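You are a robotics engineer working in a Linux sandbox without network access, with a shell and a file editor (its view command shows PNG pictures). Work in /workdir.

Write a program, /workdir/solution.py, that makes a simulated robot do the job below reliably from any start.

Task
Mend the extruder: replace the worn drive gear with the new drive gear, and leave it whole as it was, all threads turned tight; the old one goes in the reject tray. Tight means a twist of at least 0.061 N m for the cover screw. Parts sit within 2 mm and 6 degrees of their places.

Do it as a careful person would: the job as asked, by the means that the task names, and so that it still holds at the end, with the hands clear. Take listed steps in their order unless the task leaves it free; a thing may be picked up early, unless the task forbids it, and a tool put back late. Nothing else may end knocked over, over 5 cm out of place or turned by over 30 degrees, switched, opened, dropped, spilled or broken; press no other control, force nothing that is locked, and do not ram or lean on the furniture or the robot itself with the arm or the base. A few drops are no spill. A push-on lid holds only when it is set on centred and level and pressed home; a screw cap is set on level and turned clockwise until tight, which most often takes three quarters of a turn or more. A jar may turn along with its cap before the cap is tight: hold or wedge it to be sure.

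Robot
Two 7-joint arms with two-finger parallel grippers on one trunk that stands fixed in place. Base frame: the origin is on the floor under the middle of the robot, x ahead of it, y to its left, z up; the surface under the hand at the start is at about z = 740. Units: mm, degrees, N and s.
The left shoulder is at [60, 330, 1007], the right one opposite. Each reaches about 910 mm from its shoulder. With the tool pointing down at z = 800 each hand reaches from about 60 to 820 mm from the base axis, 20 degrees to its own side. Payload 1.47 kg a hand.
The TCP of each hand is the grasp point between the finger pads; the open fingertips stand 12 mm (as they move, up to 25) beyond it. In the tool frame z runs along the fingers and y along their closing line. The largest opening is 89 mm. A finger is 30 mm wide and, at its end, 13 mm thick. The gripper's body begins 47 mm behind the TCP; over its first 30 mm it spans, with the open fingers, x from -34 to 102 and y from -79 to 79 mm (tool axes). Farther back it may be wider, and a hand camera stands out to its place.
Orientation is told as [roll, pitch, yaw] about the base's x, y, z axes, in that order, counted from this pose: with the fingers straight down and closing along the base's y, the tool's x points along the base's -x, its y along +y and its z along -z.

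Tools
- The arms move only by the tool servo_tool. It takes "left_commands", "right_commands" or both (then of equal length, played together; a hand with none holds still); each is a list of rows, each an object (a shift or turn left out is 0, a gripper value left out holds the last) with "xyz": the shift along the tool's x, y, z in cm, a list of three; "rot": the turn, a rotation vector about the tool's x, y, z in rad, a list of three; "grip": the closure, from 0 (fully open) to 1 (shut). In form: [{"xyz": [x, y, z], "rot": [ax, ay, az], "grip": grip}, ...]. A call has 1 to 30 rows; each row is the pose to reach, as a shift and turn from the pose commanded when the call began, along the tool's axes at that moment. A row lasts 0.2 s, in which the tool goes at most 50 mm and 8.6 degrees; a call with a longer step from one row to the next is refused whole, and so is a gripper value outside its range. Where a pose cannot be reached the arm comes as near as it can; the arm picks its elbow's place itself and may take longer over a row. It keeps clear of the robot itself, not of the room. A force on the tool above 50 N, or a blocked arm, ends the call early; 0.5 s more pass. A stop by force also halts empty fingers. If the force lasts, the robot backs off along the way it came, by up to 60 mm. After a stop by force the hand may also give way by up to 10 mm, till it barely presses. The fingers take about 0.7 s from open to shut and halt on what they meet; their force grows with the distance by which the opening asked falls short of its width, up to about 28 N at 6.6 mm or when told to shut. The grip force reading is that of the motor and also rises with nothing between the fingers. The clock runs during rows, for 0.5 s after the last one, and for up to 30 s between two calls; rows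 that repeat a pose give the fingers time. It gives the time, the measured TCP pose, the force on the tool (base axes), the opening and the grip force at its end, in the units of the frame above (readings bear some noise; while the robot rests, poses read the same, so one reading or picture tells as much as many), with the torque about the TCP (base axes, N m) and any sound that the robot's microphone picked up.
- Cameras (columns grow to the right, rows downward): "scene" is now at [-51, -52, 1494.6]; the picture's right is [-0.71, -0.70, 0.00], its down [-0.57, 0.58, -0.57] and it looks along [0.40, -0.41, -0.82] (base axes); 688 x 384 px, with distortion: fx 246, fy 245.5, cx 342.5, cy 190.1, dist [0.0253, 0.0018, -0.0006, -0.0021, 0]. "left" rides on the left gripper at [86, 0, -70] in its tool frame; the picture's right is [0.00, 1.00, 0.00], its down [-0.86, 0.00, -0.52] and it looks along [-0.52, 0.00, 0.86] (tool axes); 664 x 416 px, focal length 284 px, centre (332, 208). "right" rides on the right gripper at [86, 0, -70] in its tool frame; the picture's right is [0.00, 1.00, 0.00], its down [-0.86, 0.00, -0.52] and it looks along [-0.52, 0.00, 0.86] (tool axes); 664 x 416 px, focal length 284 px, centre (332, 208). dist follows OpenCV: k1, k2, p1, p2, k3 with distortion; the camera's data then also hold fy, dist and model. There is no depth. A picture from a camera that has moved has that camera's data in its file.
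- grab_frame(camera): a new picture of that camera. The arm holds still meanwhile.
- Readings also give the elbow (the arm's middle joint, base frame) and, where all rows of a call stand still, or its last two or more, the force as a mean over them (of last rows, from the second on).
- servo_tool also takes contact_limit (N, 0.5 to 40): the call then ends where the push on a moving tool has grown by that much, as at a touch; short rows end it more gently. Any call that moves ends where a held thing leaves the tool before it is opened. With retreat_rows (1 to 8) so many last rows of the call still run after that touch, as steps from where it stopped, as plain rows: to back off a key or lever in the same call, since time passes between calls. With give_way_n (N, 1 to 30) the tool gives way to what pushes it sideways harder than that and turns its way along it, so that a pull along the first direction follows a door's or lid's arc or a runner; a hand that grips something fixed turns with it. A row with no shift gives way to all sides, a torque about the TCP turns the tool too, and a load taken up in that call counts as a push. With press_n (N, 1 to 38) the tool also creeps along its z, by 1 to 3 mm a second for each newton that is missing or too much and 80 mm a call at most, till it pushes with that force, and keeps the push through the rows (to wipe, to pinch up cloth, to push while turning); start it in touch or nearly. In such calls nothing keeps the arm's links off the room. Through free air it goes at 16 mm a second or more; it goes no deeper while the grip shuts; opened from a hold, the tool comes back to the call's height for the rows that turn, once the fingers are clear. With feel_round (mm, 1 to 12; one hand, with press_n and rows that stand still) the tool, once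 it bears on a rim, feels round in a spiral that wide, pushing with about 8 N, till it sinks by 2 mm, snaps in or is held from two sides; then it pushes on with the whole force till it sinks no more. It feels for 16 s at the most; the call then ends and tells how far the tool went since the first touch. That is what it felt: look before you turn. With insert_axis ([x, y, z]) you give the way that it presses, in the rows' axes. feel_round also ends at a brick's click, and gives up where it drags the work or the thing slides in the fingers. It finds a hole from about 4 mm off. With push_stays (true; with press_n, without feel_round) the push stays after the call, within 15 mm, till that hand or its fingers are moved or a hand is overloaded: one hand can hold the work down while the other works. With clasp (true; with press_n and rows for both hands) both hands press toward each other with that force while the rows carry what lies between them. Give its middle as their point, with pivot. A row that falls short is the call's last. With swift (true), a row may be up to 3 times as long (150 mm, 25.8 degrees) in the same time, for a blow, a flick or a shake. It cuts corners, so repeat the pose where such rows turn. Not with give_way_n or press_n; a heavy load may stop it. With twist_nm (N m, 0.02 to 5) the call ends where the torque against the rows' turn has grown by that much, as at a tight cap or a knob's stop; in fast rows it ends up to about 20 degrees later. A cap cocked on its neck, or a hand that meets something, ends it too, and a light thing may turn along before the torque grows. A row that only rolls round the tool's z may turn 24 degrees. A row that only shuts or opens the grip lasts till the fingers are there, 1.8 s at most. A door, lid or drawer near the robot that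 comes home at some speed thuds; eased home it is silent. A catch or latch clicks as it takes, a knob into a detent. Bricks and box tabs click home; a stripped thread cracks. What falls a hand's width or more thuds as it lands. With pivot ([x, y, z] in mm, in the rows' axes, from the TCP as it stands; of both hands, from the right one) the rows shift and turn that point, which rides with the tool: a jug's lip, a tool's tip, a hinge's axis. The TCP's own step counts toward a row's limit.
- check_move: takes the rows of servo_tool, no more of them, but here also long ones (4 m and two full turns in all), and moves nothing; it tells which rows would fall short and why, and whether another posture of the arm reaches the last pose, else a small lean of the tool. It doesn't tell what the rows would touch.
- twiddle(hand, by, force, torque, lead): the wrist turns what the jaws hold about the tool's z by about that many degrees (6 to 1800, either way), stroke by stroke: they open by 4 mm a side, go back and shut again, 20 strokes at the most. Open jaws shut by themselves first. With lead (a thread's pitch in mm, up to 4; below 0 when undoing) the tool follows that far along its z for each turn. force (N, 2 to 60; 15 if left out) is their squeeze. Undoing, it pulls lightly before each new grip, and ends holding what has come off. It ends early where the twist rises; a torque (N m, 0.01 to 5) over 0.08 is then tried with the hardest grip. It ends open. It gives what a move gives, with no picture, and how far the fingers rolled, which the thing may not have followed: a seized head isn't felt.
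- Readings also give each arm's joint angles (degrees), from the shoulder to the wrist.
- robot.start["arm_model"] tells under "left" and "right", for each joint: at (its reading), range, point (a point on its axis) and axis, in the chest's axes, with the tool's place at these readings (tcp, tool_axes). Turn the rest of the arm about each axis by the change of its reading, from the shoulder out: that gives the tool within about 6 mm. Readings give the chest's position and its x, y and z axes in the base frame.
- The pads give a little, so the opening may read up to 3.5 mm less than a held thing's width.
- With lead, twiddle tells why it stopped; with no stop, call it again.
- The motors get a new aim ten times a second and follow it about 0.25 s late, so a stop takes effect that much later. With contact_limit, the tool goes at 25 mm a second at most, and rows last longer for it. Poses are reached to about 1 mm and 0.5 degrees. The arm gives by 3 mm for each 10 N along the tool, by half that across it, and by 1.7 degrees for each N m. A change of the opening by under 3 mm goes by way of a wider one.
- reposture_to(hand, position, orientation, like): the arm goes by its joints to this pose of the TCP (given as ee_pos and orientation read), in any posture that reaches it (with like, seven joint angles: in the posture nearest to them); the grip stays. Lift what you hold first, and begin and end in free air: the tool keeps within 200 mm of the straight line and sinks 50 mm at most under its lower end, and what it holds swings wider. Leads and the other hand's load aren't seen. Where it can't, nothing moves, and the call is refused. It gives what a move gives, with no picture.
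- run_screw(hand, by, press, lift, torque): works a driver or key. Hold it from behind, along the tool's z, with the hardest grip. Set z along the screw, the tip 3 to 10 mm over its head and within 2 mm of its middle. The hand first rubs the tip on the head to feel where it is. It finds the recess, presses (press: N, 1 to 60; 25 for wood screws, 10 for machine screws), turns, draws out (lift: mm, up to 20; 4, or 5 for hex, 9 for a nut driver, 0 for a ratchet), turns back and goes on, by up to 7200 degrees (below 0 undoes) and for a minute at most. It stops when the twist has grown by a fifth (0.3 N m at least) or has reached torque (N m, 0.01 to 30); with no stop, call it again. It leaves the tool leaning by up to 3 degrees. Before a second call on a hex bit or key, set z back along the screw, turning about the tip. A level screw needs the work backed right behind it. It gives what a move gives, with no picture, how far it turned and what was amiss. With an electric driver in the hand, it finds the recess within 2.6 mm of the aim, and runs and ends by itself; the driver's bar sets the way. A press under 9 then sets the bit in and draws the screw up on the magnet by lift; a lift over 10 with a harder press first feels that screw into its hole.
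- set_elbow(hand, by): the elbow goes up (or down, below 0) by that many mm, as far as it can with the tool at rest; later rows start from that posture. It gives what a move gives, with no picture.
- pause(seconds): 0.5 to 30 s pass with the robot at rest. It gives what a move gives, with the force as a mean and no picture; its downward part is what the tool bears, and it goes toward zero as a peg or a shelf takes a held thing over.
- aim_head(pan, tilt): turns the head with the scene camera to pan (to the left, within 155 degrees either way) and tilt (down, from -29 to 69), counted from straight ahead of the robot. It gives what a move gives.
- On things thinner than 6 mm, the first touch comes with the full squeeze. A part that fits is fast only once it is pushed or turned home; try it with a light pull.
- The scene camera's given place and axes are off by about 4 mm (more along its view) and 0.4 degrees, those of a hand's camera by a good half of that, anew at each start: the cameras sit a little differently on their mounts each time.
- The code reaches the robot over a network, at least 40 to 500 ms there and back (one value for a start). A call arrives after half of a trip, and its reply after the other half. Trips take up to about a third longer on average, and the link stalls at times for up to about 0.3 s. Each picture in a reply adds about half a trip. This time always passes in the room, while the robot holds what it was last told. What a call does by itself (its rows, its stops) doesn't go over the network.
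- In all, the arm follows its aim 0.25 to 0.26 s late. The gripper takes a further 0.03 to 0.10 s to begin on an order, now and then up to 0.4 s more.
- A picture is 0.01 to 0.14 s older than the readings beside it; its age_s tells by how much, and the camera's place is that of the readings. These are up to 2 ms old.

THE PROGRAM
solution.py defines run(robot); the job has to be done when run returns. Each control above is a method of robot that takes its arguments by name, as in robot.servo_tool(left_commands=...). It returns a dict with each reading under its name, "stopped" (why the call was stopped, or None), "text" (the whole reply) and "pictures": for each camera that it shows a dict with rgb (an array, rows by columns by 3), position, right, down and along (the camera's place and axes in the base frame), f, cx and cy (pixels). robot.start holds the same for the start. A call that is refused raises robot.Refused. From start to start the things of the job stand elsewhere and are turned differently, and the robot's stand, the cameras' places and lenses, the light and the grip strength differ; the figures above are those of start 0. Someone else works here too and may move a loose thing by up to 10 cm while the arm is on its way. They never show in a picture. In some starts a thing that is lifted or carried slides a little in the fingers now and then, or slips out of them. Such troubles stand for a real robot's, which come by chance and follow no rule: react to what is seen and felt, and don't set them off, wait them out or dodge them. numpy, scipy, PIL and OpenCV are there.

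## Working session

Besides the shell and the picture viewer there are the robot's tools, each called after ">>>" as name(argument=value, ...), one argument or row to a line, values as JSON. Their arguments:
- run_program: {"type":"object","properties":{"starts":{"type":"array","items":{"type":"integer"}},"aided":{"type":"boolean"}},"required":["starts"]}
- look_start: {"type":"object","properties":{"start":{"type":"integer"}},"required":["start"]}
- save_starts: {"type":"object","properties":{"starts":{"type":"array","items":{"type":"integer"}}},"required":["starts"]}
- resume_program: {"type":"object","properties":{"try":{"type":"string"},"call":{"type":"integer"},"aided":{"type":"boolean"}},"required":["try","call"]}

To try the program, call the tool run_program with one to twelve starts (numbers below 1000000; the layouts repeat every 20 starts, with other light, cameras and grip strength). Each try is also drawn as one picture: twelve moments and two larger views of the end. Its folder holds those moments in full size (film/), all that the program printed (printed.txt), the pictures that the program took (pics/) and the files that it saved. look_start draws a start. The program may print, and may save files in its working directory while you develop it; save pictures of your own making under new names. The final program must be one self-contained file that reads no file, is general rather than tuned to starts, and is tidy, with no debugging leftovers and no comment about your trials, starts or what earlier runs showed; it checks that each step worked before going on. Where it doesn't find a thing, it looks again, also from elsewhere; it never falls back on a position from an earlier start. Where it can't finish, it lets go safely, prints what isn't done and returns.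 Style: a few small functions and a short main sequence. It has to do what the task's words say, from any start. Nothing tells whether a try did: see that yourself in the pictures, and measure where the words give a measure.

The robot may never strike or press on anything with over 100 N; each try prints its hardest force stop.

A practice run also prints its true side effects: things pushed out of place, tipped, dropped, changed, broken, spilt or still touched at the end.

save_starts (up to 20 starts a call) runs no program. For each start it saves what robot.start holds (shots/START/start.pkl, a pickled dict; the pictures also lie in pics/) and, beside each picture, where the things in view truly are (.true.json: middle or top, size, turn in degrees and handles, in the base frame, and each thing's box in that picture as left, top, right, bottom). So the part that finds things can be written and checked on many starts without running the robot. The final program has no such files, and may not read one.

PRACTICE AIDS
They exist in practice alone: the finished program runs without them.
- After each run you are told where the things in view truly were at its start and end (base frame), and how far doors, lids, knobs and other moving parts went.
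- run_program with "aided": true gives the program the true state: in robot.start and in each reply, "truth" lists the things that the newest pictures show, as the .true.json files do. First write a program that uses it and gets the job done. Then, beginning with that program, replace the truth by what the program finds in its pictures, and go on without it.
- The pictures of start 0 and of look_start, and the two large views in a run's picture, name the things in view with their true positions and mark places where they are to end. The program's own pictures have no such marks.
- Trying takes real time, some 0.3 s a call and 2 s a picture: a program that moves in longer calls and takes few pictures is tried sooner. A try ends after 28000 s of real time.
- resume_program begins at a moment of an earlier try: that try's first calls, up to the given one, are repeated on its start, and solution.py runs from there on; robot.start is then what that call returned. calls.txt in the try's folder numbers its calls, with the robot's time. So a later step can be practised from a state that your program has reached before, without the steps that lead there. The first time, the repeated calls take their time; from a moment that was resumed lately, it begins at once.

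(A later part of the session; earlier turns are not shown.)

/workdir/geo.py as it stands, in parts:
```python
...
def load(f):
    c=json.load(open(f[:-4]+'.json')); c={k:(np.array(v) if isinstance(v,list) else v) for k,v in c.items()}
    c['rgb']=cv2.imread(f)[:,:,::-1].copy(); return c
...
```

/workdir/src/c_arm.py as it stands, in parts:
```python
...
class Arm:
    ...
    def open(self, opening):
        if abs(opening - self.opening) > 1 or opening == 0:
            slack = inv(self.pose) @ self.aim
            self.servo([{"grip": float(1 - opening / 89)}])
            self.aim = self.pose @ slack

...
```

```bash
cd /workdir; W=230 ./L 044_start110 "===== undo" 90 | cut -c1-230
```

```text
13s #7 ===== undo_screw
18s #8 swing -> None right [ 330. -480. 1085. -30. 0.] [-29. -33. 0. 127. -0. 85. 1.] [-28. -33. -1. 127. -0. 86. 2.]
22s #10 swing -> None left [491.4 152. 908. -22.4 0. ] [ 22. -2. 0. 100. -0. 82. 0.] [ 15. 4. 8. 123. -0. 54. 0.]
22s #11 track extruder -> 5.17 [488.7 153. 748. -94. 0. ] T[490, 153, 786]-94.0/0
30s #14 swing -> None left [488.7 153. 908. 247.6 40. ] [ 11. 3. -8. 101. 38. 92. -113.] [ 11. 11. -6. 118. 42. 71. -129.]
30s #15 track extruder -> 2.99 [491.2 153.9 748. -93.7 0. ] T[490, 153, 786]-94.0/0
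40s #18 swing -> None left [491.2 153.9 908. 67.8 40. ] [ 33. 3. 8. 100. -38. 92. 113.] [ 32. 12. 8. 118. -42. 71. 129.]
40s #19 track extruder -> 4.41 [489.3 150.3 748. -94. 0. ] T[490, 153, 786]-94.0/0
46s #22 swing -> None left [489.3 150.3 908. 132.3 0. ] [ 23. -3. -0. 100. -0. 82. 155.] [ 22. 3. 1. 123. 0. 54. 154.]
46s #23 track extruder -> 2.46 [491.6 151.2 748. -94. 0. ] T[490, 153, 786]-94.0/0
46s #23 calibrate -> None left [-0.1, -0.9, 0.43, 0.34, 0.03, -0.17] [490.3 152.3 746.9 -93.8 0. ] T[490, 153, 786]-94.0/0
55s #26 swing -> None left [511.3 150.9 906.9 -3.8 0. ] [ 71. 2. -51. 96. 2. 83. 17.] [ 44. 7. -22. 120. 4. 53. 16.]
55s #27 track extruder -> 0.37 [490.7 152.4 746.9 -93.8 0. ] T[490, 153, 786]-94.0/0
59s #31 track extruder -> 0.71 [490. 152.5 746.9 -93.9 0. ] T[490, 153, 786]-94.0/0
65s #34 > {'cl': 2.5} left [510.7, 152.2, 854.3] F [-0.5, -0.1, 0.1] w 17.80 el 269 12 (left hand): touch
65s #34 feel -> 4.35 [511.6 151. 849.7 -3.8 0. ] [511.1 151.9 854.1 -3.9 -0.1]
129s #36 > twiddle {'by': -1800} left [511.3, 151.3, 857.2] F [0.3, 0.2, -0.1] w 13.60 rolled -900.0 el 190 
129s #36 text: t: 128.8 | left_ee_pos: [511.3, 151.3, 857.2] | left_orientation: [-0.2, -0.1, -3.6] | left_contact_force: [0.3, 0.2, -0.1] | left_mean force: [-0.08, -0.07, 0.05] | left_moment: [-0.02, -0.02, -0.01] | left_width: 
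198s #37 > twiddle {'by': -1800} left [510.5, 151.6, 859.4] F [-0.5, -0.4, 0.1] w 13.60 rolled -900.0 el 187 
198s #37 text: t: 198.1 | left_ee_pos: [510.5, 151.6, 859.4] | left_orientation: [-0.3, 0, -3.1] | left_contact_force: [-0.5, -0.4, 0.1] | left_mean force: [0.02, 0.04, -0.11] | left_moment: [0, 0.07, 0.01] | left_width: 13.6 | le
227s #38 > twiddle {'by': -1800} left [511.5, 151.9, 865.4] F [0.2, 0.2, -0.3] w 7.50 rolled -360.0 el 168 it has come off its thread and is still held
227s #38 text: t: 227.4 | left_ee_pos: [511.5, 151.9, 865.4] | left_orientation: [-0.3, 0.3, -2.9] | left_contact_force: [0.2, 0.2, -0.3] | left_moment: [-0.03, -0.01, 0.02] | left_width: 7.5 | left_finger_force: 20.8 | left_joint
229s #39 > {'cl': 2} left [511.7, 151.7, 860.4] F [1.2, -1.1, 0.5] w 7.50 el 156 7 (left hand): touch
229s #39 feel -> 3.00 [511.9 151.6 857.2 177.1 0.3] [512.1 151.4 860.2 177.1 0.3]
233s #42 ===== lift_cover
242s #45 swing -> None left [496.7 152. 906.9 -3.8 0. ] [22. -1. 0. 99. -0. 82. 18.] [ 47. 5. -26. 122. 2. 54. 17.]
242s #46 track extruder -> 0.81 [491. 152.7 746.9 -93.4 0. ] T[490, 153, 786]-94.0/0
246s #50 track extruder -> 0.56 [490.6 152.9 746.9 -93.5 0. ] T[490, 153, 786]-94.0/0
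252s #54 feel -> 0.00 [497. 152.3 844.4 -3.4 0. ] [497. 153.5 845. -3.3 0.2]
258s #57 pick_up cover -> None [-0. 5.9 26.3 90. 0. ] -0.30
261s #59 > {} left [433.4, 51.7, 882.1] F [0.8, 0.9, -0.7] w 0.00 el 275 7 (left hand): the held thing left the tool
261s #59 SNAG the left arm was stopped: 7 (left hand): the held thing left the tool
263s #61 let_go -> None
270s #64 swing -> None left [433.7 51.3 906.9 260.3 30. ] [ 31. -11. -7. 115. 30. 70. -84.] [ 34. -1. -8. 133. 41. 46. -102.]
279s #68 swing -> None left [393.6 81.2 906.9 53.3 30. ] [ 44. -9. 8. 110. -28. 87. 109.] [ 40. -1. 11. 131. -33. 62. 123.]
297s #72 swing -> None left [433.7 51.3 906.9 -36.7 15. ] [ 37. -14. 0. 117. -0. 62. 0.] [ 38. -5. -1. 138. 0. 32. -0.]
324s #76 swing -> None left [433.7 51.3 906.9 75.3 0. ] [ 37. -2. -0. 100. -0. 82. 112.] [ 28. 3. 9. 124. -0. 53. 112.]
324s #77 examine cover -> ([472.7 228.9 826.9 -48.4 12.3] 0.00) T[457, 82, 760]84.0/158
362s #80 swing -> None left [332.2 136.9 906.9 261.6 15. ] [ 33. -33. -5. 130. 11. 78. -72.] [ 35. -27. -7. 154. 15. 48. -79.]
370s #84 swing -> None left [332.2 136.9 906.9 27.6 15. ] [ 38. -33. 5. 130. -11. 78. 72.] [ 34. -27. 8. 155. -14. 48. 79.]
370s #85 examine cover -> ([500.8 218. 758.5 37.7 50. ] 0.00) T[457, 82, 760]84.0/158
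391s #88 swing -> None left [340.3 5.8 906.9 220.8 30. ] [ 42. -6. -8. 108. 28. 87. -109.] [ 42. 2. -6. 128. 33. 63. -123.]
400s #92 swing -> None left [340.3 5.8 906.9 13.8 30. ] [ 54. -18. 9. 121. -28. 71. 84.] [ 47. -7. 13. 140. -40. 46. 102.]
400s #93 examine cover -> ([465.3 27.2 829.2 25.4 32.5] 0.00) T[457, 82, 760]84.0/158
417s #96 swing -> None left [543. 108. 906.9 245.3 15. ] [ 20. 4. -2. 93. 15. 84. -99.] [ 29. 17. -11. 107. 21. 60. -108.]
426s #100 swing -> None left [497.6 128.9 906.9 65.3 0. ] [25. 1. -0. 97. -0. 83. 90.] [ 31. 6. -7. 121. 1. 54. 89.]
426s #101 examine cover -> ([665.2 222.3 752.8 -20.4 35.7] 0.00) T[457, 82, 760]84.0/158
449s #104 swing -> None left [503. -2. 906.9 233.1 15. ] [ 33. 4. -2. 93. 15. 84. -98.] [ 32. 20. -0. 102. 17. 61. -104.]
457s #108 swing -> None left [503. -2. 906.9 26.1 0. ] [37. 4. -0. 92. -0. 83. 63.] [ 36. 19. 1. 102. -0. 59. 64.]
457s #109 examine cover -> ([652.1 -41.8 824.1 5.7 35.4] 0.00) T[457, 82, 760]84.0/158
478s #112 swing -> None left [373. 248. 906.9 255.3 15. ] [ 11. -29. -6. 125. 12. 86. -99.] [ 14. -23. -8. 150. 14. 56. -107.]
486s #116 swing -> None left [324.6 260.7 906.9 75.3 15. ] [ 18. -39. 6. 132. -11. 89. 99.] [ 15. -35. 10. 159. -11. 59. 105.]
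486s #117 examine cover -> ([ 405.3 63.7 756.5 -104.5 1.3] 0.00) T[457, 82, 760]84.0/158
508s #120 swing -> None left [543. 248. 906.9 260.4 30. ] [ 1. 4. -5. 96. 29. 88. -107.] [ 5. 12. -8. 115. 35. 65. -121.]
516s #124 swing -> None left [493.7 256.4 906.9 53.4 15. ] [ 13. -12. 4. 113. -14. 74. 73.] [ 10. -4. 5. 135. -19. 46. 81.]
516s #125 examine cover -> ([578.1 420.1 750.9 30. 3.7] 0.00) T[457, 82, 760]84.0/158
530s #128 swing -> None left [ 373. -172. 906.9 211.9 15. ] [ 54. 4. -2. 93. 15. 84. -98.] [ 52. 27. 0. 92. 17. 64. -103.]
539s #132 swing -> None left [ 346.6 -129.6 906.9 4.9 30. ] [ 65. 4. 4. 99. -31. 71. 83.] [ 61. 12. 6. 117. -41. 49. 100.]
539s #133 examine cover -> ([ 201.4 -147.4 818.9 119.9 0.1] 0.00) T[457, 82, 760]84.0/158
559s #136 swing -> None left [ 543. -172. 906.9 250.9 30. ] [ 40. 4. -3. 99. 31. 69. -80.] [ 38. 42. 0. 73. 33. 59. -87.]
567s #140 swing -> None left [ 508.3 -136. 906.9 16.9 15. ] [ 49. 4. 2. 95. -14. 75. 71.] [ 48. 34. 3. 83. -18. 59. 76.]
567s #141 examine cover -> ([ 700. -215.2 818. -60.7 15.9] 0.00) T[457, 82, 760]84.0/158
586s #144 swing -> None left [373. 388. 906.9 -52.5 15. ] [-13. -36. -5. 132. 11. 79. -72.] [-12. -30. -6. 157. 14. 49. -80.]
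594s #148 swing -> None left [323.8 378.9 906.9 73.5 0. ] [-10. -41. 0. 132. -0. 89. 63.] [-12. -38. 1. 160. 1. 58. 62.]
594s #149 examine cover -> ([ 456.2 223.2 821.6 -103.8 4.7] 0.00) T[457, 82, 760]84.0/158
615s #152 swing -> None left [493.4 382. 906.9 -83.2 15. ] [ -11. -7. -4. 106. 14. 83. -100.] [ -8. -1. -5. 129. 18. 55. -107.]
624s #156 swing -> None left [543. 388. 906.9 96.8 15. ] [ -2. 2. 3. 96. -15. 84. 99.] [ -4. 8. 4. 118. -19. 57. 107.]
624s #157 examine cover -> ([606.9 195.1 754.3 -95.4 54.4] 0.00) T[457, 82, 760]84.0/158
624s #157 SNAG the cover is not to be seen
624s #157 let_go -> None
642s #160 swing -> None left [433.7 51.3 906.9 260.3 0. ] [ 37. -2. 0. 100. -0. 82. -63.] [ 34. 4. 3. 123. -0. 53. -62.]
649s #164 swing -> None left [393.6 81.2 906.9 26.3 0. ] [ 37. -12. 0. 110. -0. 82. 63.] [ 34. -6. 3. 134. 0. 52. 63.]
672s #168 swing -> None left [433.7 51.3 906.9 -36.7 15. ] [ 37. -14. 0. 117. -0. 62. 0.] [ 37. -5. -0. 138. 0. 32. -0.]
702s #172 swing -> None left [433.7 51.3 906.9 75.3 0. ] [ 37. -2. -0. 100. -0. 82. 112.] [ 31. 3. 5. 124. -0. 53. 112.]
702s #173 examine cover -> ([594. 72.6 827.3 -30.5 22. ] 0.00) T[457, 82, 760]84.0/158
741s #176 swing -> None left [373. 108. 906.9 261.6 30. ] [ 31. -27. -10. 129. 26. 72. -83.] [ 35. -16. -13. 148. 37. 46. -101.]
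749s #180 swing -> None left [332.2 136.9 906.9 27.6 0. ] [ 35. -28. 0. 124. -0. 84. 63.] [ 34. -23. 1. 150. 1. 53. 62.]
749s #181 examine cover -> ([438.9 254. 746.9 -41.8 35.9] 0.00) T[457, 82, 760]84.0/158
766s #184 swing -> None left [340.3 5.8 906.9 220.8 0. ] [ 49. -10. 0. 108. -0. 82. -90.] [ 49. -3. 0. 131. 0. 52. -90.]
775s #188 swing -> None left [340.3 5.8 906.9 40.8 15. ] [ 53. -9. 4. 108. -14. 83. 100.] [ 49. -2. 7. 131. -18. 55. 108.]
775s #189 examine cover -> ([ 451.6 -182.2 826.9 -110.8 11.5] 0.00) T[457, 82, 760]84.0/158
791s #192 swing -> None left [497.6 128.9 906.9 -87.7 0. ] [ 25. 1. -0. 97. -0. 83. -63.] [ 34. 6. -9. 120. 1. 54. -64.]
798s #196 swing -> None left [497.6 128.9 906.9 38.3 0. ] [25. 1. -0. 97. -0. 83. 63.] [ 30. 6. -6. 120. 1. 54. 62.]
798s #197 examine cover -> ([ 437.6 -74.9 757.7 -130.3 39.9] 0.00) T[457, 82, 760]84.0/158
815s #200 swing -> None left [503. -2. 906.9 260.1 0. ] [ 37. 4. -0. 92. -0. 83. -63.] [ 36. 19. 1. 102. -0. 58. -62.]
823s #204 swing -> None left [503. -2. 906.9 26.1 0. ] [37. 4. -0. 92. -0. 83. 63.] [ 36. 19. 1. 103. -1. 58. 63.]
823s #205 examine cover -> ([ 410.4 -111.9 823.5 -104.7 11.2] 0.00) T[457, 82, 760]84.0/158
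844s #208 swing -> None left [324.6 260.7 906.9 -77.7 0. ] [ 15. -40. 0. 132. -0. 88. -63.] [ 16. -37. -1. 159. -1. 58. -63.]
852s #212 swing -> None left [373. 248. 906.9 75.3 30. ] [ 21. -26. 11. 126. -24. 89. 108.] [ 17. -18. 15. 148. -27. 62. 122.]
852s #213 examine cover -> ([ 348.1 112. 822.9 -120. 0. ] 0.00) T[457, 82, 760]84.0/158
```

View /workdir/runs/044_start110/film.png

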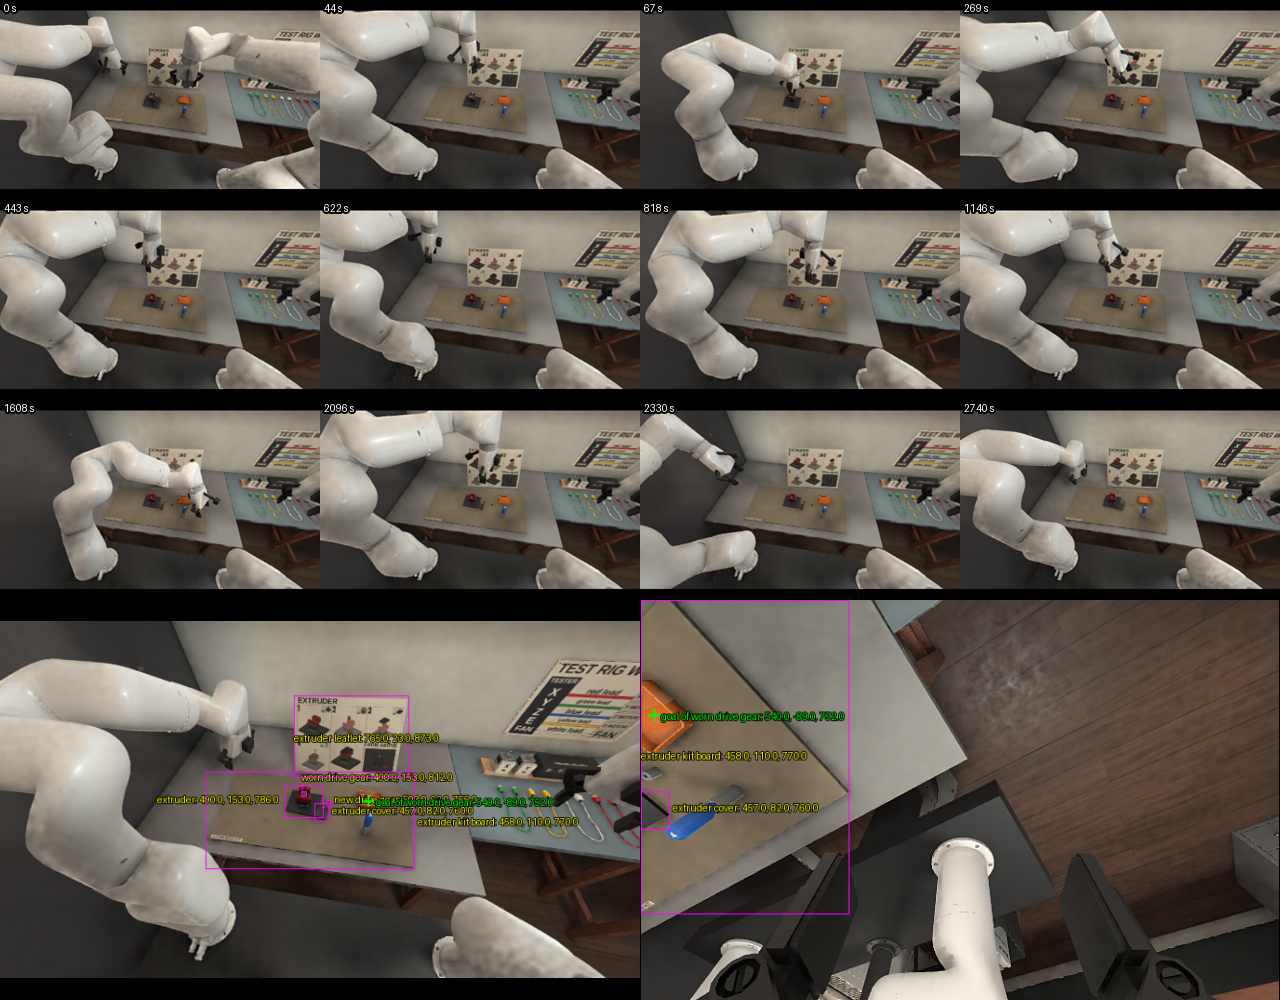

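```bash
cd /workdir; W=900 ./L 044_start103 "===== tighten" 30 | cut -c1-900; cat runs/043_start110/calls.txt | sed -n '170,290p' | grep -n twiddle | head -40; cat runs/043_start103/calls.txt | grep twiddle
```

```text
494s #174 ===== tighten_screw
500s #176 swing -> None right [ 330. -480. 1085. -30. 0.] [-29. -33. 0. 127. 0. 85. 1.] [-28. -33. -1. 127. -0. 85. 1.]
505s #178 swing -> None left [489.1 -59.9 907.4 -16.1 0. ] [ 66. 5. -26. 92. 2. 83. 25.] [ 58. 25. -19. 95. 9. 62. 20.]
505s #179 track extruder -> 0.87 [ 469.1 -54.7 747.4 -105.9 0. ] T[469, -54, 786]-106.0/0
510s #183 track extruder -> 0.18 [ 469.2 -54.6 747.4 -105.9 0. ] T[469, -54, 786]-106.0/0
519s #188 > {'cl': 2.5} left [488.1, -61.4, 854.3] F [0, 1.5, -0.2] w 18.20 el 176 10 (left hand): touch
519s #188 feel -> 4.04 [489.3 -60.5 850.2 -15.9 0. ] [488.4 -61.6 854.3 -15.9 -0. ]
524s #191 > {'cl': 2.5} left [489.8, -61.1, 863.1] F [-0.4, 0.1, 0.5] w 0.00 el 180 9 (left hand): touch
524s #191 feel -> 7.30 [488.6 -61.8 855.8 -15.9 0. ] [490.1 -61.3 863.1 -15.9 -0.1]
527s #193 screw_standing -> 4.80
588s #195 > twiddle {'by': 1800} left [488.3, -59.9, 857.6] F [0.1, 0.1, -0.4] w 14.30 rolled 1090.0 el 265 
588s #195 text: t: 587.9 | left_ee_pos: [488.3, -59.9, 857.6] | left_orientation: [0.1, -0.6, -25.9] | left_contact_force: [0.1, 0.1, -0.4] | left_mean force: [0.15, 0.12, 0.08] | left_moment: [0.01, 0.04, -0.01] | left_width: 14.3 | left_finger_force: 0.0 | left_joint angles: [9.9, 33, 39, 98.7, -24.6, 56.6, -147.9] | left_elbow: [243.8, 264.6, 1230.7] | right_ee_pos: [329.8, -480.1, 1085.1] | right_orientation: [-0.2, -0.1, 150] | right_contact_force: [0.1, -0.1, 0.4] | right_mean force: [0.06, 0.03, 0.02] | right_moment: [0, 0, 0.01] | right_width: 89.0 | right_finger_force: 0.1 | right_joint angles: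 [-28.3, -32.7, -0.6, 127.2, -0.2, 85.6, 1.1] | right_elbow: [-41.5, -274.9, 1283] | chest position: [-0.2, 0.1, 1007.1] | chest axes: [[1, 0, 0], [0, 1, 0], [0, 0, 1]] | head pan, tilt: [-17.4, 55.4] | fingers rolled: 1090.0 | strokes: 7
655s #196 > twiddle {'by': 1800} left [489, -60.3, 855.9] F [0, 0.3, -0.4] w 13.70 rolled 1100.0 el 278 
655s #196 text: t: 655.0 | left_ee_pos: [489, -60.3, 855.9] | left_orientation: [0.6, -1.2, -46.5] | left_contact_force: [0, 0.3, -0.4] | left_mean force: [0, 0.13, 0.14] | left_moment: [0.02, -0.03, 0] | left_width: 13.7 | left_finger_force: 0.0 | left_joint angles: [4.4, 35.7, 46.2, 98.9, -30.6, 57.3, -164.7] | left_elbow: [257, 278.2, 1222.4] | right_ee_pos: [329.8, -480.1, 1085.1] | right_orientation: [-0.2, -0.1, 150] | right_contact_force: [0.3, -0.3, 0.1] | right_mean force: [-0.14, 0.1, -0.2] | right_moment: [-0.03, 0, 0.01] | right_width: 89.0 | right_finger_force: 0.1 | right_joint angles: [-28.3, -32.7, -0.6, 127.2, -0.2, 85.6, 1.2] | right_elbow: [-41.5, -274.9, 1283] | chest position: [-0.2, 0.1, 1007.1] | chest axes: [[1, 0, 0], [0, 1, 0], [0, 0, 1]] | head pan, tilt: [-17.4, 55.4] | fingers rolled: 1100.0 | strokes: 7
732s #197 > twiddle {'by': 1800} left [489, -59.4, 855.3] F [0, -0.1, 0.5] w 13.70 rolled 469.0 el 264 the twist at the wrist rose to the torque asked for
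732s #197 text: t: 732.0 | left_ee_pos: [489, -59.4, 855.3] | left_orientation: [-1, -0.1, 54.2] | left_contact_force: [0, -0.1, 0.5] | left_mean force: [0.07, 0.07, 0.07] | left_moment: [0.01, -0.03, -0.02] | left_width: 13.7 | left_finger_force: 0.0 | left_joint angles: [10.2, 32.6, 38.3, 99.3, -24.2, 55.4, -68] | left_elbow: [244.1, 263.6, 1233.7] | right_ee_pos: [329.8, -480.1, 1085.1] | right_orientation: [-0.2, -0.1, 150] | right_contact_force: [-0.3, -0.4, 0.5] | right_mean force: [-0.07, -0.04, 0] | right_moment: [0.01, -0.03, 0] | right_width: 89.0 | right_finger_force: 0.1 | right_joint angles: [-28.3, -32.7, -0.7, 127.2, -0.2, 85.6, 1.2] | right_elbow: [-41.7, -277, 1281.8] | chest position: [-0.2, 0.1, 1007.1] | chest axes: [[1, 0, 0], [0, 1, 0], [0, 0, 1]] | head pan, tilt: [-17.4, 55.4] | fingers rolled: 469.0 | strokes: 9 | stopped: the twist at the wrist rose to the torqu
738s #200 > {'cl': 2.5} left [489.2, -59.3, 858.2] F [-0.5, 0.5, 0.6] w 0.00 el 263 14 (left hand): touch
738s #200 feel -> 2.40 [489.1 -59.6 855.8 234.2 -0.1] [489.5 -59.5 858.2 234.2 -0.1]
741s #202 screw_standing -> -0.10
744s #204 ===== let_go
744s #204 let_go -> None
744s #204 END real 890.58
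7:176 535.9 s twiddle
8:177 611.6 s twiddle
9:178 676.0 s twiddle
10:179 740.9 s twiddle
11:180 803.4 s twiddle
12:181 865.4 s twiddle
35:204 963.8 s twiddle
36:205 1024.4 s twiddle
56:225 1116.3 s twiddle
57:226 1179.8 s twiddle
58:227 1250.7 s twiddle
59:228 1311.3 s twiddle
60:229 1373.8 s twiddle
61:230 1376.2 s twiddle
83:252 1474.0 s twiddle
84:253 1536.9 s twiddle
85:254 1597.6 s twiddle
86:255 1666.4 s twiddle
87:256 1729.0 s twiddle
88:257 1794.5 s twiddle
109:278 1887.0 s twiddle
110:279 1947.0 s twiddle
111:280 2016.6 s twiddle
112:281 2072.8 s twiddle
37 136.1 s twiddle
38 204.9 s twiddle
39 247.0 s twiddle
203 604.8 s twiddle
204 672.4 s twiddle
205 729.1 s twiddle
228 797.9 s twiddle
```

>>> run_program(
  starts=[110],
  aided=true,
)

```text
start 110: the program ran to its end; ended at 1103 s after 217 calls; force stops 0; side effects: none; picture: runs/045_start110/film.png
truly, at the start (base frame, mm): extruder middle [490.0, 153.0, 786.0], turned -94.0 degrees; extruder cover middle [491.0, 153.0, 824.0], turned -94.0 degrees; new drive gear middle [503.0, 63.0, 755.0], turned 82.0 degrees; cover screw middle [511.0, 151.0, 823.0], turned -94.0 degrees; reject top [540.0, -89.0, 752.0], turned -90.0 degrees; hex screwdriver middle [400.0, -80.0, 809.0], turned -90.0 degrees; reject tray middle [540.0, -89.0, 759.0], turned -90.0 degrees; extruder kit board middle [458.0, 110.0, 770.0], turned -90.0 degrees; extruder leaflet middle [765.0, 23.0, 873.0], turned -84.0 degrees
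truly, at the end (base frame, mm): extruder middle [493.0, 153.0, 786.0], turned -94.0 degrees; extruder cover middle [494.0, 153.0, 824.0], turned -94.0 degrees; cover screw middle [513.0, 151.0, 823.0], turned -130.0 degrees; worn drive gear middle [539.0, -90.0, 759.0], turned -49.0 degrees; reject top [540.0, -89.0, 752.0], turned -90.0 degrees; extruder kit board middle [458.0, 110.0, 770.0], turned -90.0 degrees; hex screwdriver middle [400.0, -80.0, 809.0], turned -90.0 degrees; reject tray middle [540.0, -89.0, 759.0], turned -90.0 degrees; extruder leaflet middle [765.0, 23.0, 873.0], turned -84.0 degrees
snags 1
```

```bash
cd /workdir; W=900 ./L 045_start110 "===== tighten" 60 | sed 's/| right_ee_pos.*head pan[^|]*|//; s/| left_joint angles[^|]*| left_elbow[^|]*//' | cut -c1-420
```

```text
433s #163 ===== tighten_screw
439s #166 swing -> None left [511.7 151.1 906.8 -3.9 0. ] [ 71. 2. -51. 96. 2. 83. 16.] [ 54. 8. -34. 119. 5. 54. 14.]
439s #167 track extruder -> 0.20 [490.7 152.6 746.8 -93.8 0. ] T[490, 153, 786]-94.0/0
444s #171 track extruder -> 0.90 [490.2 152.2 746.8 -93.4 0. ] T[490, 153, 786]-94.0/0
450s #174 > {'cl': 2.5} left [510, 150.5, 854.5] F [-0.1, -0.1, 0.3] w 17.90 el 258 11 (left hand): touch
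450s #174 feel -> 4.61 [511.6 151.2 849.6 -3.8 0. ] [510.4 150.1 854.2 -4. 0.1]
454s #177 > {'cl': 2.5} left [510.7, 151.7, 863] F [0.1, -0.8, 0.3] w 0.00 el 267 9 (left hand): touch
454s #177 feel -> 7.00 [510.6 150.5 855.7 -4. 0.1] [511.1 151.3 862.7 -4. 0.1]
456s #179 screw_standing -> 4.50
517s #181 > twiddle {'by': 1800} left [510.7, 151.3, 857.3] F [-0.1, -0.5, 0.3] w 13.60 rolled 1070.0 el 304 
517s #181 text: t: 517.1 | left_ee_pos: [510.7, 151.3, 857.3] | left_orientation: [0, -0.4, 5.7] | left_contact_force: [-0.1, -0.5, 0.3] | left_mean force: [0.05, -0.09, 0.11] | left_moment: [0.01, 0.01, 0.01] | left_width: 13.6 | left_finger_force: 0.0 | strokes: 7
584s #182 > twiddle {'by': 1800} left [510.8, 151.1, 855.2] F [-0.2, 0.5, -0.8] w 13.60 rolled 1090.0 el 313 
584s #182 text: t: 583.8 | left_ee_pos: [510.8, 151.1, 855.2] | left_orientation: [0.2, -0.6, -4.7] | left_contact_force: [-0.2, 0.5, -0.8] | left_mean force: [-0.11, 0.12, 0.06] | left_moment: [0.01, 0, 0.01] | left_width: 13.6 | left_finger_force: 0.1 | strokes: 7
649s #183 > twiddle {'by': 1800} left [510.6, 151.4, 855.3] F [0, -1, -0.6] w 13.60 rolled 721.0 el 344 
649s #183 text: t: 648.6 | left_ee_pos: [510.6, 151.4, 855.3] | left_orientation: [0.4, -0.8, -29] | left_contact_force: [0, -1, -0.6] | left_mean force: [-0.02, 0.2, 0.18] | left_moment: [0.01, -0.01, 0.01] | left_width: 13.6 | left_finger_force: 0.1 | strokes: 8
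714s #184 > twiddle {'by': 1800} left [511.5, 151.5, 855] F [-0.5, -0.4, -0.6] w 13.60 rolled 737.0 el 366 
714s #184 text: t: 714.1 | left_ee_pos: [511.5, 151.5, 855] | left_orientation: [0.1, -0.8, -32] | left_contact_force: [-0.5, -0.4, -0.6] | left_mean force: [-0.23, -0.23, 0.15] | left_moment: [0, -0.02, -0.05] | left_width: 13.6 | left_finger_force: 0.1 | strokes: 6
781s #185 > twiddle {'by': 1800} left [511.2, 150.9, 855.8] F [0.6, -0.2, -0.3] w 13.60 rolled 900.0 el 376 
781s #185 text: t: 780.7 | left_ee_pos: [511.2, 150.9, 855.8] | left_orientation: [0.6, -0.8, -37.3] | left_contact_force: [0.6, -0.2, -0.3] | left_mean force: [-0.12, -0.15, 0.09] | left_moment: [0.04, 0, -0.02] | left_width: 13.6 | left_finger_force: 0.0 | strokes: 7
847s #186 > twiddle {'by': 1800} left [511.7, 150.5, 854.4] F [-0.2, 1.1, -0.5] w 13.60 rolled 651.0 el 318 
847s #186 text: t: 847.0 | left_ee_pos: [511.7, 150.5, 854.4] | left_orientation: [-0.7, 0.1, 77.1] | left_contact_force: [-0.2, 1.1, -0.5] | left_mean force: [-0.01, 0.15, 0.58] | left_moment: [0.01, 0.03, -0.06] | left_width: 13.6 | left_finger_force: 0.0 | strokes: 6
847s #186 SNAG the screw has not come tight: it turns without end
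851s #189 let_go -> None
858s #192 swing -> None left [511.6 151.2 906.8 -3.8 0. ] [ 71. 2. -51. 96. 2. 83. 16.] [ 65. 9. -45. 120. 8. 54. 12.]
858s #193 track extruder -> 1.12 [491.4 152.2 746.8 -93.5 0. ] T[491, 152, 786]-94.0/0
862s #197 track extruder -> 0.20 [491.5 152.2 746.8 -93.7 0. ] T[491, 152, 786]-94.0/0
870s #201 > {'cl': 2.5} left [512.2, 151.1, 854.4] F [0.4, 0.7, 0] w 18.00 el 244 11 (left hand): touch
870s #201 feel -> 4.53 [512.4 150.9 849.6 -3.5 0. ] [512.5 150.7 854.2 -3.5 -0.2]
875s #204 > {'cl': 2.5} left [512.4, 150.1, 858.1] F [-0.3, 0.3, 0.2] w 0.00 el 246 14 (left hand): touch
875s #204 feel -> 2.20 [513. 150.8 855.7 -3.5 -0.2] [512.7 149.7 857.9 -3.5 -0.2]
878s #206 screw_standing -> -0.30
949s #208 > twiddle {'by': 1800} left [513, 151.4, 855.1] F [-0.4, 0.4, 0.8] w 14.00 rolled 1070.0 el 308 
949s #208 text: t: 949.3 | left_ee_pos: [513, 151.4, 855.1] | left_orientation: [-0.3, 0, 6.4] | left_contact_force: [-0.4, 0.4, 0.8] | left_mean force: [0.03, 0.04, 0.06] | left_moment: [-0.01, 0.01, 0.02] | left_width: 14.0 | left_finger_force: 0.1 | strokes: 7
1014s #209 > twiddle {'by': 1800} left [512.5, 151.6, 855.6] F [0.3, -0.1, -0.1] w 14.40 rolled 731.0 el 391 
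1014s #209 text: t: 1013.5 | left_ee_pos: [512.5, 151.6, 855.6] | left_orientation: [0.1, -0.1, -39] | left_contact_force: [0.3, -0.1, -0.1] | left_mean force: [0, 0.01, 0.08] | left_moment: [-0.01, 0.01, 0.02] | left_width: 14.4 | left_finger_force: 0.1 | strokes: 7
1092s #210 > twiddle {'by': 1800} left [512.4, 151.3, 855.5] F [0, -0.1, 1] w 13.80 rolled 851.0 el 374 the twist at the wrist rose to the torque asked for
1092s #210 text: t: 1092.4 | left_ee_pos: [512.4, 151.3, 855.5] | left_orientation: [0.2, -0.6, 7.4] | left_contact_force: [0, -0.1, 1] | left_mean force: [-0.13, -0.14, -0.15] | left_moment: [-0.04, -0.02, 0] | left_width: 13.8 | left_finger_force: 0.1 | strokes: 8 | stopped: the twist at the wrist rose to the to
1098s #213 > {'cl': 2.5} left [512.1, 151, 858.3] F [0.6, 0.8, 0.1] w 0.00 el 372 14 (left hand): touch
1098s #213 feel -> 2.40 [512.8 150.7 855.7 187.4 -0.6] [512.4 150.6 858.1 187.4 -0.6]
1100s #215 screw_standing -> -0.10
1103s #217 ===== let_go
1103s #217 let_go -> None
1103s #217 END real 1573.31
```

```bash
cd /workdir; cat res.py; sed -n 176,190p runs/045_start110/calls.txt; grep -n "def tip_reach" -A6 src/a_base.py src/b_vision.py src/c_arm.py
cat > exp1.py <<'EOF'

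def run(robot):
    np.set_printoptions(suppress=True, linewidth=250, precision=2)
    arm = Arm(robot, "left", None) if "arm_model" in robot.start else None
    out = open("exp.txt", "w", buffering=1)
    def call(name, **k):
        r = getattr(robot, name)(**k)
        print(f"{r['t']:.0f}", name, {a: b for a, b in k.items() if "commands" not in a}, r["left_ee_pos"], r["left_orientation"], "F", r["left_contact_force"], "M", r["left_moment"], "w", r["left_width"], "ff", r["left_finger_force"], r.get("fingers rolled"), r.get("strokes"), r.get("heard"), r["stopped"], file=out)
        return r
    r = call("pause", seconds=0.5)
    def roll(deg, n, **k):
        return call("servo_tool", left_commands=[{"rot": [0, 0, float(np.radians(deg * (i + 1) / n))]} for i in range(n)], **k)
    def grip(g): return call("servo_tool", left_commands=[{"grip": g}])
    for g in (1.0, 1 - 4.5 / 89):
        print("grip", g, file=out)
        grip(g)
        for _ in range(8): roll(6, 3)
        for _ in range(4): call("pause", seconds=0.5)
        grip(1 - 15 / 89)
        roll(-48, 4)
    for f in (60, 30, 22):
        call("twiddle", hand="left", by=720, force=f, torque=0.1, lead=0.8)
    for f in (60, 30):
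        call("twiddle", hand="left", by=720, force=f, torque=0.08, lead=0.8)
EOF
cat src/a_base.py > solution.py; cat >> solution.py <<'EOF'
class Arm:
    def __init__(self, *a): pass
EOF
cat exp1.py >> solution.py; python -m py_compile solution.py
```

```text
# ---- practice: carry on from an earlier try
def run(robot):
    src, call, name = open("/workdir/resume.txt").read().split(None, 2); name = name.strip()
    exec(open("/workdir/restore.py").read(), globals())
    spy = _Spy(robot); spy.start = dict(pickle.load(open("/workdir/shots/0/start.pkl", "rb")), **robot.start)
    bench = Bench(spy); restore(bench, src, int(call)); bench.lost = {name}
    for arm in bench.arms.values(): arm.picture()
    try: print(attempt(bench, {"new gear": mount_new_gear, "worn gear": scrap_worn_gear, "cover": lift_cover}[name], tries=4))
    except Exception: log(traceback.format_exc()); print("CRASH", traceback.format_exc()[-300:])
176 451.9 s servo_tool
177 454.3 s servo_tool
178 455.5 s servo_tool
179 456.5 s servo_tool
180 457.9 s servo_tool
181 517.1 s twiddle
182 583.8 s twiddle
183 648.6 s twiddle
184 714.1 s twiddle
185 780.7 s twiddle
186 847.0 s twiddle
187 848.0 s servo_tool
188 849.4 s servo_tool
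189 850.8 s servo_tool
190 853.4 s servo_tool
src/b_vision.py:5:def tip_reach(opening):
src/b_vision.py-6-    """How far the fingertips stand beyond the TCP."""
src/b_vision.py-7-    return np.interp(opening, [0, 8, 18, 27, 40, 53, 71, 89], [24.3, 24.9, 25.3, 25.1, 24.2, 22.2, 18.6, 12.3])
src/b_vision.py-8-
src/b_vision.py-9-
src/b_vision.py-10-def finger_boxes(opening):
src/b_vision.py-11-    half, tip = opening / 2, tip_reach(opening)
```

>>> resume_program(
  try="045_start110",
  call=183,
  aided=true,
)

```text
start 110: the program ran to its end; ended at 1004 s after 36 calls; force stops 0; side effects: none; picture: runs/046_start110/film.png
truly, at the start (base frame, mm): extruder middle [490.0, 153.0, 786.0], turned -94.0 degrees; extruder cover middle [491.0, 153.0, 824.0], turned -94.0 degrees; new drive gear middle [503.0, 63.0, 755.0], turned 82.0 degrees; cover screw middle [511.0, 151.0, 823.0], turned -94.0 degrees; reject top [540.0, -89.0, 752.0], turned -90.0 degrees; hex screwdriver middle [400.0, -80.0, 809.0], turned -90.0 degrees; reject tray middle [540.0, -89.0, 759.0], turned -90.0 degrees; extruder kit board middle [458.0, 110.0, 770.0], turned -90.0 degrees; extruder leaflet middle [765.0, 23.0, 873.0], turned -84.0 degrees
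truly, at the end (base frame, mm): extruder middle [493.0, 153.0, 786.0], turned -94.0 degrees; extruder cover middle [494.0, 153.0, 824.0], turned -95.0 degrees; new drive gear middle [554.0, 42.0, 755.0], turned 101.0 degrees; cover screw middle [514.0, 151.0, 823.0], turned -123.0 degrees; worn drive gear middle [540.0, -90.0, 759.0], turned -49.0 degrees; reject top [540.0, -89.0, 752.0], turned -90.0 degrees; extruder kit board middle [458.0, 110.0, 770.0], turned -90.0 degrees; hex screwdriver middle [400.0, -80.0, 809.0], turned -90.0 degrees; reject tray middle [540.0, -89.0, 759.0], turned -90.0 degrees; extruder leaflet middle [765.0, 23.0, 873.0], turned -84.0 degrees
```

```bash
cd /workdir; cut -c1-260 runs/046_start110/exp.txt
```

```text
635 pause {'seconds': 0.5} [512.0, 151.3, 855.5] [-0.4, -2.1, 87.0] F [0.6, -0.6, -0.8] M [-0.01, 0.01, -0.01] w 14.0 ff 0.0 None None None None
grip 1.0
636 servo_tool {} [512.0, 151.3, 855.5] [-0.4, -2.1, 87.0] F [0.6, 0.4, 0.3] M [-0.01, 0.04, 0.05] w 7.6 ff 20.9 None None None None
637 servo_tool {} [511.9, 151.2, 855.5] [-0.4, -2.1, 80.9] F [0.7, -0.1, -0.7] M [0.0, -0.03, 0.03] w 7.6 ff 21.2 None None None None
638 servo_tool {} [512.1, 151.2, 855.6] [0.1, -2.0, 74.9] F [-0.3, 1.8, 0.1] M [0.0, -0.04, 0.06] w 7.6 ff 20.3 None None None None
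639 servo_tool {} [511.9, 151.0, 855.6] [0.0, -2.0, 68.7] F [0.9, -1.8, 0.6] M [-0.02, -0.02, 0.05] w 8.5 ff 20.8 None None None None
640 servo_tool {} [512.1, 151.1, 855.6] [0.5, -2.2, 62.8] F [0.2, -0.1, -0.9] M [-0.03, 0.02, -0.04] w 8.2 ff 20.7 None None None None
642 servo_tool {} [512.0, 151.2, 855.6] [0.5, -2.2, 56.9] F [-0.4, -1.1, -0.3] M [0.04, 0.0, -0.01] w 8.2 ff 21.6 None None None None
643 servo_tool {} [512.0, 151.2, 855.6] [0.6, -1.9, 50.9] F [2.4, 0.0, 0.1] M [0.0, -0.04, -0.01] w 8.2 ff 20.4 None None None None
644 servo_tool {} [512.2, 151.3, 855.6] [1.0, -1.7, 44.5] F [1.7, -1.7, 0.8] M [-0.04, -0.04, -0.05] w 7.7 ff 20.9 None None None None
645 servo_tool {} [512.3, 151.3, 855.6] [1.3, -2.0, 38.6] F [1.0, -0.7, -0.2] M [0.02, -0.04, 0.02] w 7.4 ff 21.2 None None None None
646 pause {'seconds': 0.5} [512.3, 151.3, 855.6] [1.3, -2.0, 38.6] F [0.0, 0.4, -0.1] M [0.0, -0.02, 0.0] w 7.4 ff 20.7 None None None None
648 pause {'seconds': 0.5} [512.3, 151.3, 855.6] [1.3, -2.0, 38.6] F [0.8, -0.1, 0.0] M [-0.02, -0.04, 0.05] w 7.4 ff 20.9 None None None None
649 pause {'seconds': 0.5} [512.3, 151.3, 855.6] [1.3, -2.0, 38.6] F [-0.3, 0.6, -0.7] M [-0.04, -0.01, 0.0] w 7.4 ff 21.3 None None None None
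650 pause {'seconds': 0.5} [512.3, 151.3, 855.6] [1.3, -2.0, 38.6] F [0.6, 0.7, -0.7] M [0.03, 0.01, 0.0] w 7.4 ff 21.0 None None None None
651 servo_tool {} [512.3, 151.3, 855.6] [1.3, -2.0, 38.6] F [0.4, 0.9, -0.2] M [0.01, 0.0, -0.05] w 14.8 ff 0.0 None None None None
652 servo_tool {} [511.9, 151.1, 855.7] [-0.3, -2.2, 86.8] F [-1.1, 0.3, -0.8] M [0.0, -0.01, -0.01] w 14.3 ff 0.1 None None None None
grip 0.949438202247191
653 servo_tool {} [512.0, 151.0, 855.6] [-0.3, -2.2, 86.9] F [0.6, 0.3, -0.3] M [-0.02, 0.01, 0.03] w 7.9 ff 16.2 None None None None
654 servo_tool {} [511.9, 150.9, 855.6] [-0.3, -2.2, 81.0] F [-0.3, 0.2, -0.3] M [0.02, -0.02, 0.06] w 7.9 ff 17.0 None None None None
656 servo_tool {} [512.0, 150.9, 855.6] [0.0, -2.0, 74.9] F [-0.1, 0.1, 0.8] M [-0.02, 0.01, 0.06] w 7.9 ff 16.8 None None None None
657 servo_tool {} [511.8, 150.9, 855.6] [0.0, -2.0, 69.0] F [0.0, 1.0, 1.2] M [0.05, 0.01, -0.01] w 8.7 ff 16.6 None None None None
658 servo_tool {} [512.0, 150.9, 855.6] [0.7, -2.1, 62.7] F [0.6, 0.7, -0.1] M [-0.03, 0.0, -0.01] w 7.8 ff 17.0 None None None None
659 servo_tool {} [511.9, 151.1, 855.6] [0.5, -2.1, 56.9] F [0.8, -2.4, -0.7] M [-0.03, 0.0, 0.03] w 7.8 ff 16.9 None None None None
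660 servo_tool {} [512.2, 151.4, 855.7] [0.8, -1.9, 50.8] F [-0.5, -0.2, 1.1] M [-0.02, 0.0, -0.03] w 7.8 ff 17.0 None None None None
662 servo_tool {} [512.4, 151.5, 855.6] [1.0, -1.5, 44.7] F [0.2, -0.6, 0.5] M [-0.01, -0.03, -0.05] w 7.9 ff 15.7 None None None None
663 servo_tool {} [512.2, 151.2, 855.6] [1.2, -2.0, 38.7] F [-0.7, 0.3, 2.5] M [-0.01, -0.04, -0.01] w 7.2 ff 15.7 None None None None
664 pause {'seconds': 0.5} [512.2, 151.2, 855.6] [1.2, -2.0, 38.7] F [-1.0, 0.7, 3.8] M [0.04, -0.02, 0.01] w 7.2 ff 16.1 None None None None
665 pause {'seconds': 0.5} [512.2, 151.2, 855.6] [1.2, -2.0, 38.7] F [-0.5, 0.5, 2.5] M [0.03, 0.0, -0.01] w 7.2 ff 16.1 None None None None
666 pause {'seconds': 0.5} [512.2, 151.2, 855.6] [1.2, -2.0, 38.7] F [-0.8, -0.1, 1.2] M [0.01, 0.01, -0.02] w 7.2 ff 15.9 None None None None
667 pause {'seconds': 0.5} [512.2, 151.2, 855.6] [1.2, -2.0, 38.7] F [-1.5, 0.8, 1.7] M [0.02, -0.02, -0.02] w 7.2 ff 16.0 None None None None
668 servo_tool {} [511.6, 151.4, 855.1] [1.2, -1.9, 38.6] F [-0.2, 0.6, 0.7] M [-0.03, 0.02, -0.04] w 14.5 ff 0.1 None None None None
669 servo_tool {} [512.3, 151.0, 855.0] [-0.6, -2.1, 87.0] F [-0.5, -0.3, 0.6] M [-0.06, 0.01, 0.0] w 14.5 ff 0.1 None None None None
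736 twiddle {'hand': 'left', 'by': 720, 'force': 60, 'torque': 0.1, 'lead': 0.8} [512.3, 151.1, 855.8] [0.4, -1.5, 64.1] F [-0.8, -0.7, 0.0] M [-0.01, 0.02, 0.0] w 14.4 ff 0.1 720.0 8 None None
810 twiddle {'hand': 'left', 'by': 720, 'force': 30, 'torque': 0.1, 'lead': 0.8} [512.4, 150.7, 855.9] [-0.5, -1.7, 91.0] F [0.4, 0.6, 0.1] M [0.01, 0.0, -0.02] w 14.4 ff 0.0 670.0 9 None None
877 twiddle {'hand': 'left', 'by': 720, 'force': 22, 'torque': 0.1, 'lead': 0.8} [513.0, 151.5, 855.6] [-0.1, -1.5, 86.7] F [-0.4, -0.8, -0.8] M [-0.01, 0.02, 0.01] w 13.7 ff 0.0 520.0 9 None None
946 twiddle {'hand': 'left', 'by': 720, 'force': 60, 'torque': 0.08, 'lead': 0.8} [513.5, 150.8, 855.8] [-0.1, 1.7, -95.6] F [0.0, 0.2, -0.6] M [0.04, 0.02, -0.02] w 13.7 ff 0.1 392.0 9 None the twist at the wrist rose to the torque asked for
1004 twiddle {'hand': 'left', 'by': 720, 'force': 30, 'torque': 0.08, 'lead': 0.8} [513.6, 150.8, 855.3] [-1.1, -0.6, 144.0] F [0.0, 0.2, -1.2] M [-0.02, -0.04, 0.01] w 13.7 ff 0.1 701.0 6 None the twist at the wrist rose to the torque asked for
```

```bash
cd /workdir; cat > exp2.py <<'EOF'

def run(robot):
    np.set_printoptions(suppress=True, linewidth=250, precision=3)
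    out = open("exp.txt", "w", buffering=1)
    def call(name, **k): return getattr(robot, name)(**k)
    def mean(tag, n=10):
        rs = [call("pause", seconds=0.5) for _ in range(n)]; r = rs[-1]
        M = np.array([q["left_moment"] for q in rs])
        print(f"{r['t']:.0f}", tag, r["left_ee_pos"], r["left_orientation"], "F", np.mean([q["left_contact_force"] for q in rs], 0).round(1), "M", M.mean(0), "sd", M[:, 2].std().round(3), "Mz", M[:, 2].tolist(), "w", r["left_width"], "ff", r["left_finger_force"], file=out)
    def truth():
        r = robot.grab_frame(camera="left")
        print("   truth", [(t["name"], t["centre"], t["yaw"]) for t in r.get("truth") or [] if t["name"] in ("cover screw", "extruder")], file=out)
    def roll(deg, n, **k):
        return call("servo_tool", left_commands=[{"rot": [0, 0, float(np.radians(deg * (i + 1) / n))]} for i in range(n)], **k)
    def grip(g): return call("servo_tool", left_commands=[{"grip": g}])
    truth(); mean("open", 16)
    grip(1.0); mean("shut")
    for i in range(18):
        roll(4, 2); mean(f"roll {4 * i + 4}")
        if i % 6 == 5: truth()
    grip(1 - 15 / 89); mean("open"); truth()
EOF
cat src/a_base.py exp2.py > solution.py; python -m py_compile solution.py; ls v start0/pics; python - <<'EOF'
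import json
d=json.load(open('/workdir/shots/0/pics/000_scene.true.json')) if __import__('os').path.exists('/workdir/shots/0/pics/000_scene.true.json') else None
print(json.dumps(d)[:2500])
EOF
```

```text
start0/pics:
000_left.json
000_left.png
000_right.json
000_right.png
000_scene.json
000_scene.png

v:
a.png
b.png
c.png
cam.png
l003.png
l006.png
l008.png
l011.png
l013.png
l015.png
tcp.png
{"time_s": 0.0, "things": [{"name": "extruder", "centre": [323.0, -150.0, 786.0], "size": [120.0, 100.0, 77.0], "yaw": -37.0, "tilt": 0, "foot_top_z": [748.0, 825.0], "box": [264, 215, 296, 256]}, {"name": "extruder cover", "centre": [324.0, -148.0, 824.0], "size": [42.0, 55.0, 9.0], "yaw": -37.0, "tilt": 0, "foot_top_z": [820.0, 829.0], "box": [265, 218, 284, 234]}, {"name": "new drive gear", "centre": [447.0, -142.0, 755.0], "size": [16.0, 16.0, 15.0], "yaw": -79.0, "tilt": 0, "foot_top_z": [748.0, 763.0], "box": [253, 211, 259, 217]}, {"name": "reject", "top": [464.0, -318.0, 752.0], "size": [84.0, 64.0], "yaw": -91.0}, {"name": "hex screwdriver", "centre": [324.0, -306.0, 809.0], "size": [27.0, 23.0, 118.0], "yaw": -91.0, "tilt": 0, "foot_top_z": [750.0, 868.0], "box": [309, 185, 318, 201]}, {"name": "reject tray", "centre": [464.0, -318.0, 759.0], "size": [90.0, 70.0, 22.0], "yaw": -91.0, "tilt": 0, "foot_top_z": [748.0, 770.0], "box": [278, 168, 308, 194]}, {"name": "extruder leaflet", "centre": [713.0, -151.0, 873.0], "size": [420.0, 193.0, 265.0], "yaw": -99.0, "tilt": 0, "foot_top_z": [740.0, 1005.0], "box": [133, 84, 279, 219]}, {"name": "extruder kit board", "centre": [388.0, -117.0, 770.0], "size": [700.0, 320.0, 60.0], "yaw": -91.0, "tilt": 0, "foot_top_z": [740.0, 800.0], "box": [126, 151, 349, 368]}]}
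```

>>> resume_program(
  try="045_start110",
  call=183,
  aided=true,
)

```text
start 110: the program ran to its end; ended at 892 s after 241 calls; force stops 0; side effects: ex cover is still touched; picture: runs/047_start110/film.png
truly, at the start (base frame, mm): extruder middle [490.0, 153.0, 786.0], turned -94.0 degrees; extruder cover middle [491.0, 153.0, 824.0], turned -94.0 degrees; new drive gear middle [503.0, 63.0, 755.0], turned 82.0 degrees; cover screw middle [511.0, 151.0, 823.0], turned -94.0 degrees; reject top [540.0, -89.0, 752.0], turned -90.0 degrees; hex screwdriver middle [400.0, -80.0, 809.0], turned -90.0 degrees; reject tray middle [540.0, -89.0, 759.0], turned -90.0 degrees; extruder kit board middle [458.0, 110.0, 770.0], turned -90.0 degrees; extruder leaflet middle [765.0, 23.0, 873.0], turned -84.0 degrees
truly, at the end (base frame, mm): extruder middle [491.0, 153.0, 786.0], turned -94.0 degrees; extruder cover middle [493.0, 154.0, 824.0], turned -94.0 degrees; new drive gear middle [554.0, 43.0, 755.0], turned 101.0 degrees; cover screw middle [512.0, 152.0, 823.0], turned -111.0 degrees; worn drive gear middle [539.0, -90.0, 759.0], turned -49.0 degrees; reject top [540.0, -89.0, 752.0], turned -90.0 degrees; extruder kit board middle [458.0, 110.0, 770.0], turned -90.0 degrees; hex screwdriver middle [400.0, -80.0, 809.0], turned -90.0 degrees; reject tray middle [540.0, -89.0, 759.0], turned -90.0 degrees; extruder leaflet middle [765.0, 23.0, 873.0], turned -84.0 degrees
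```

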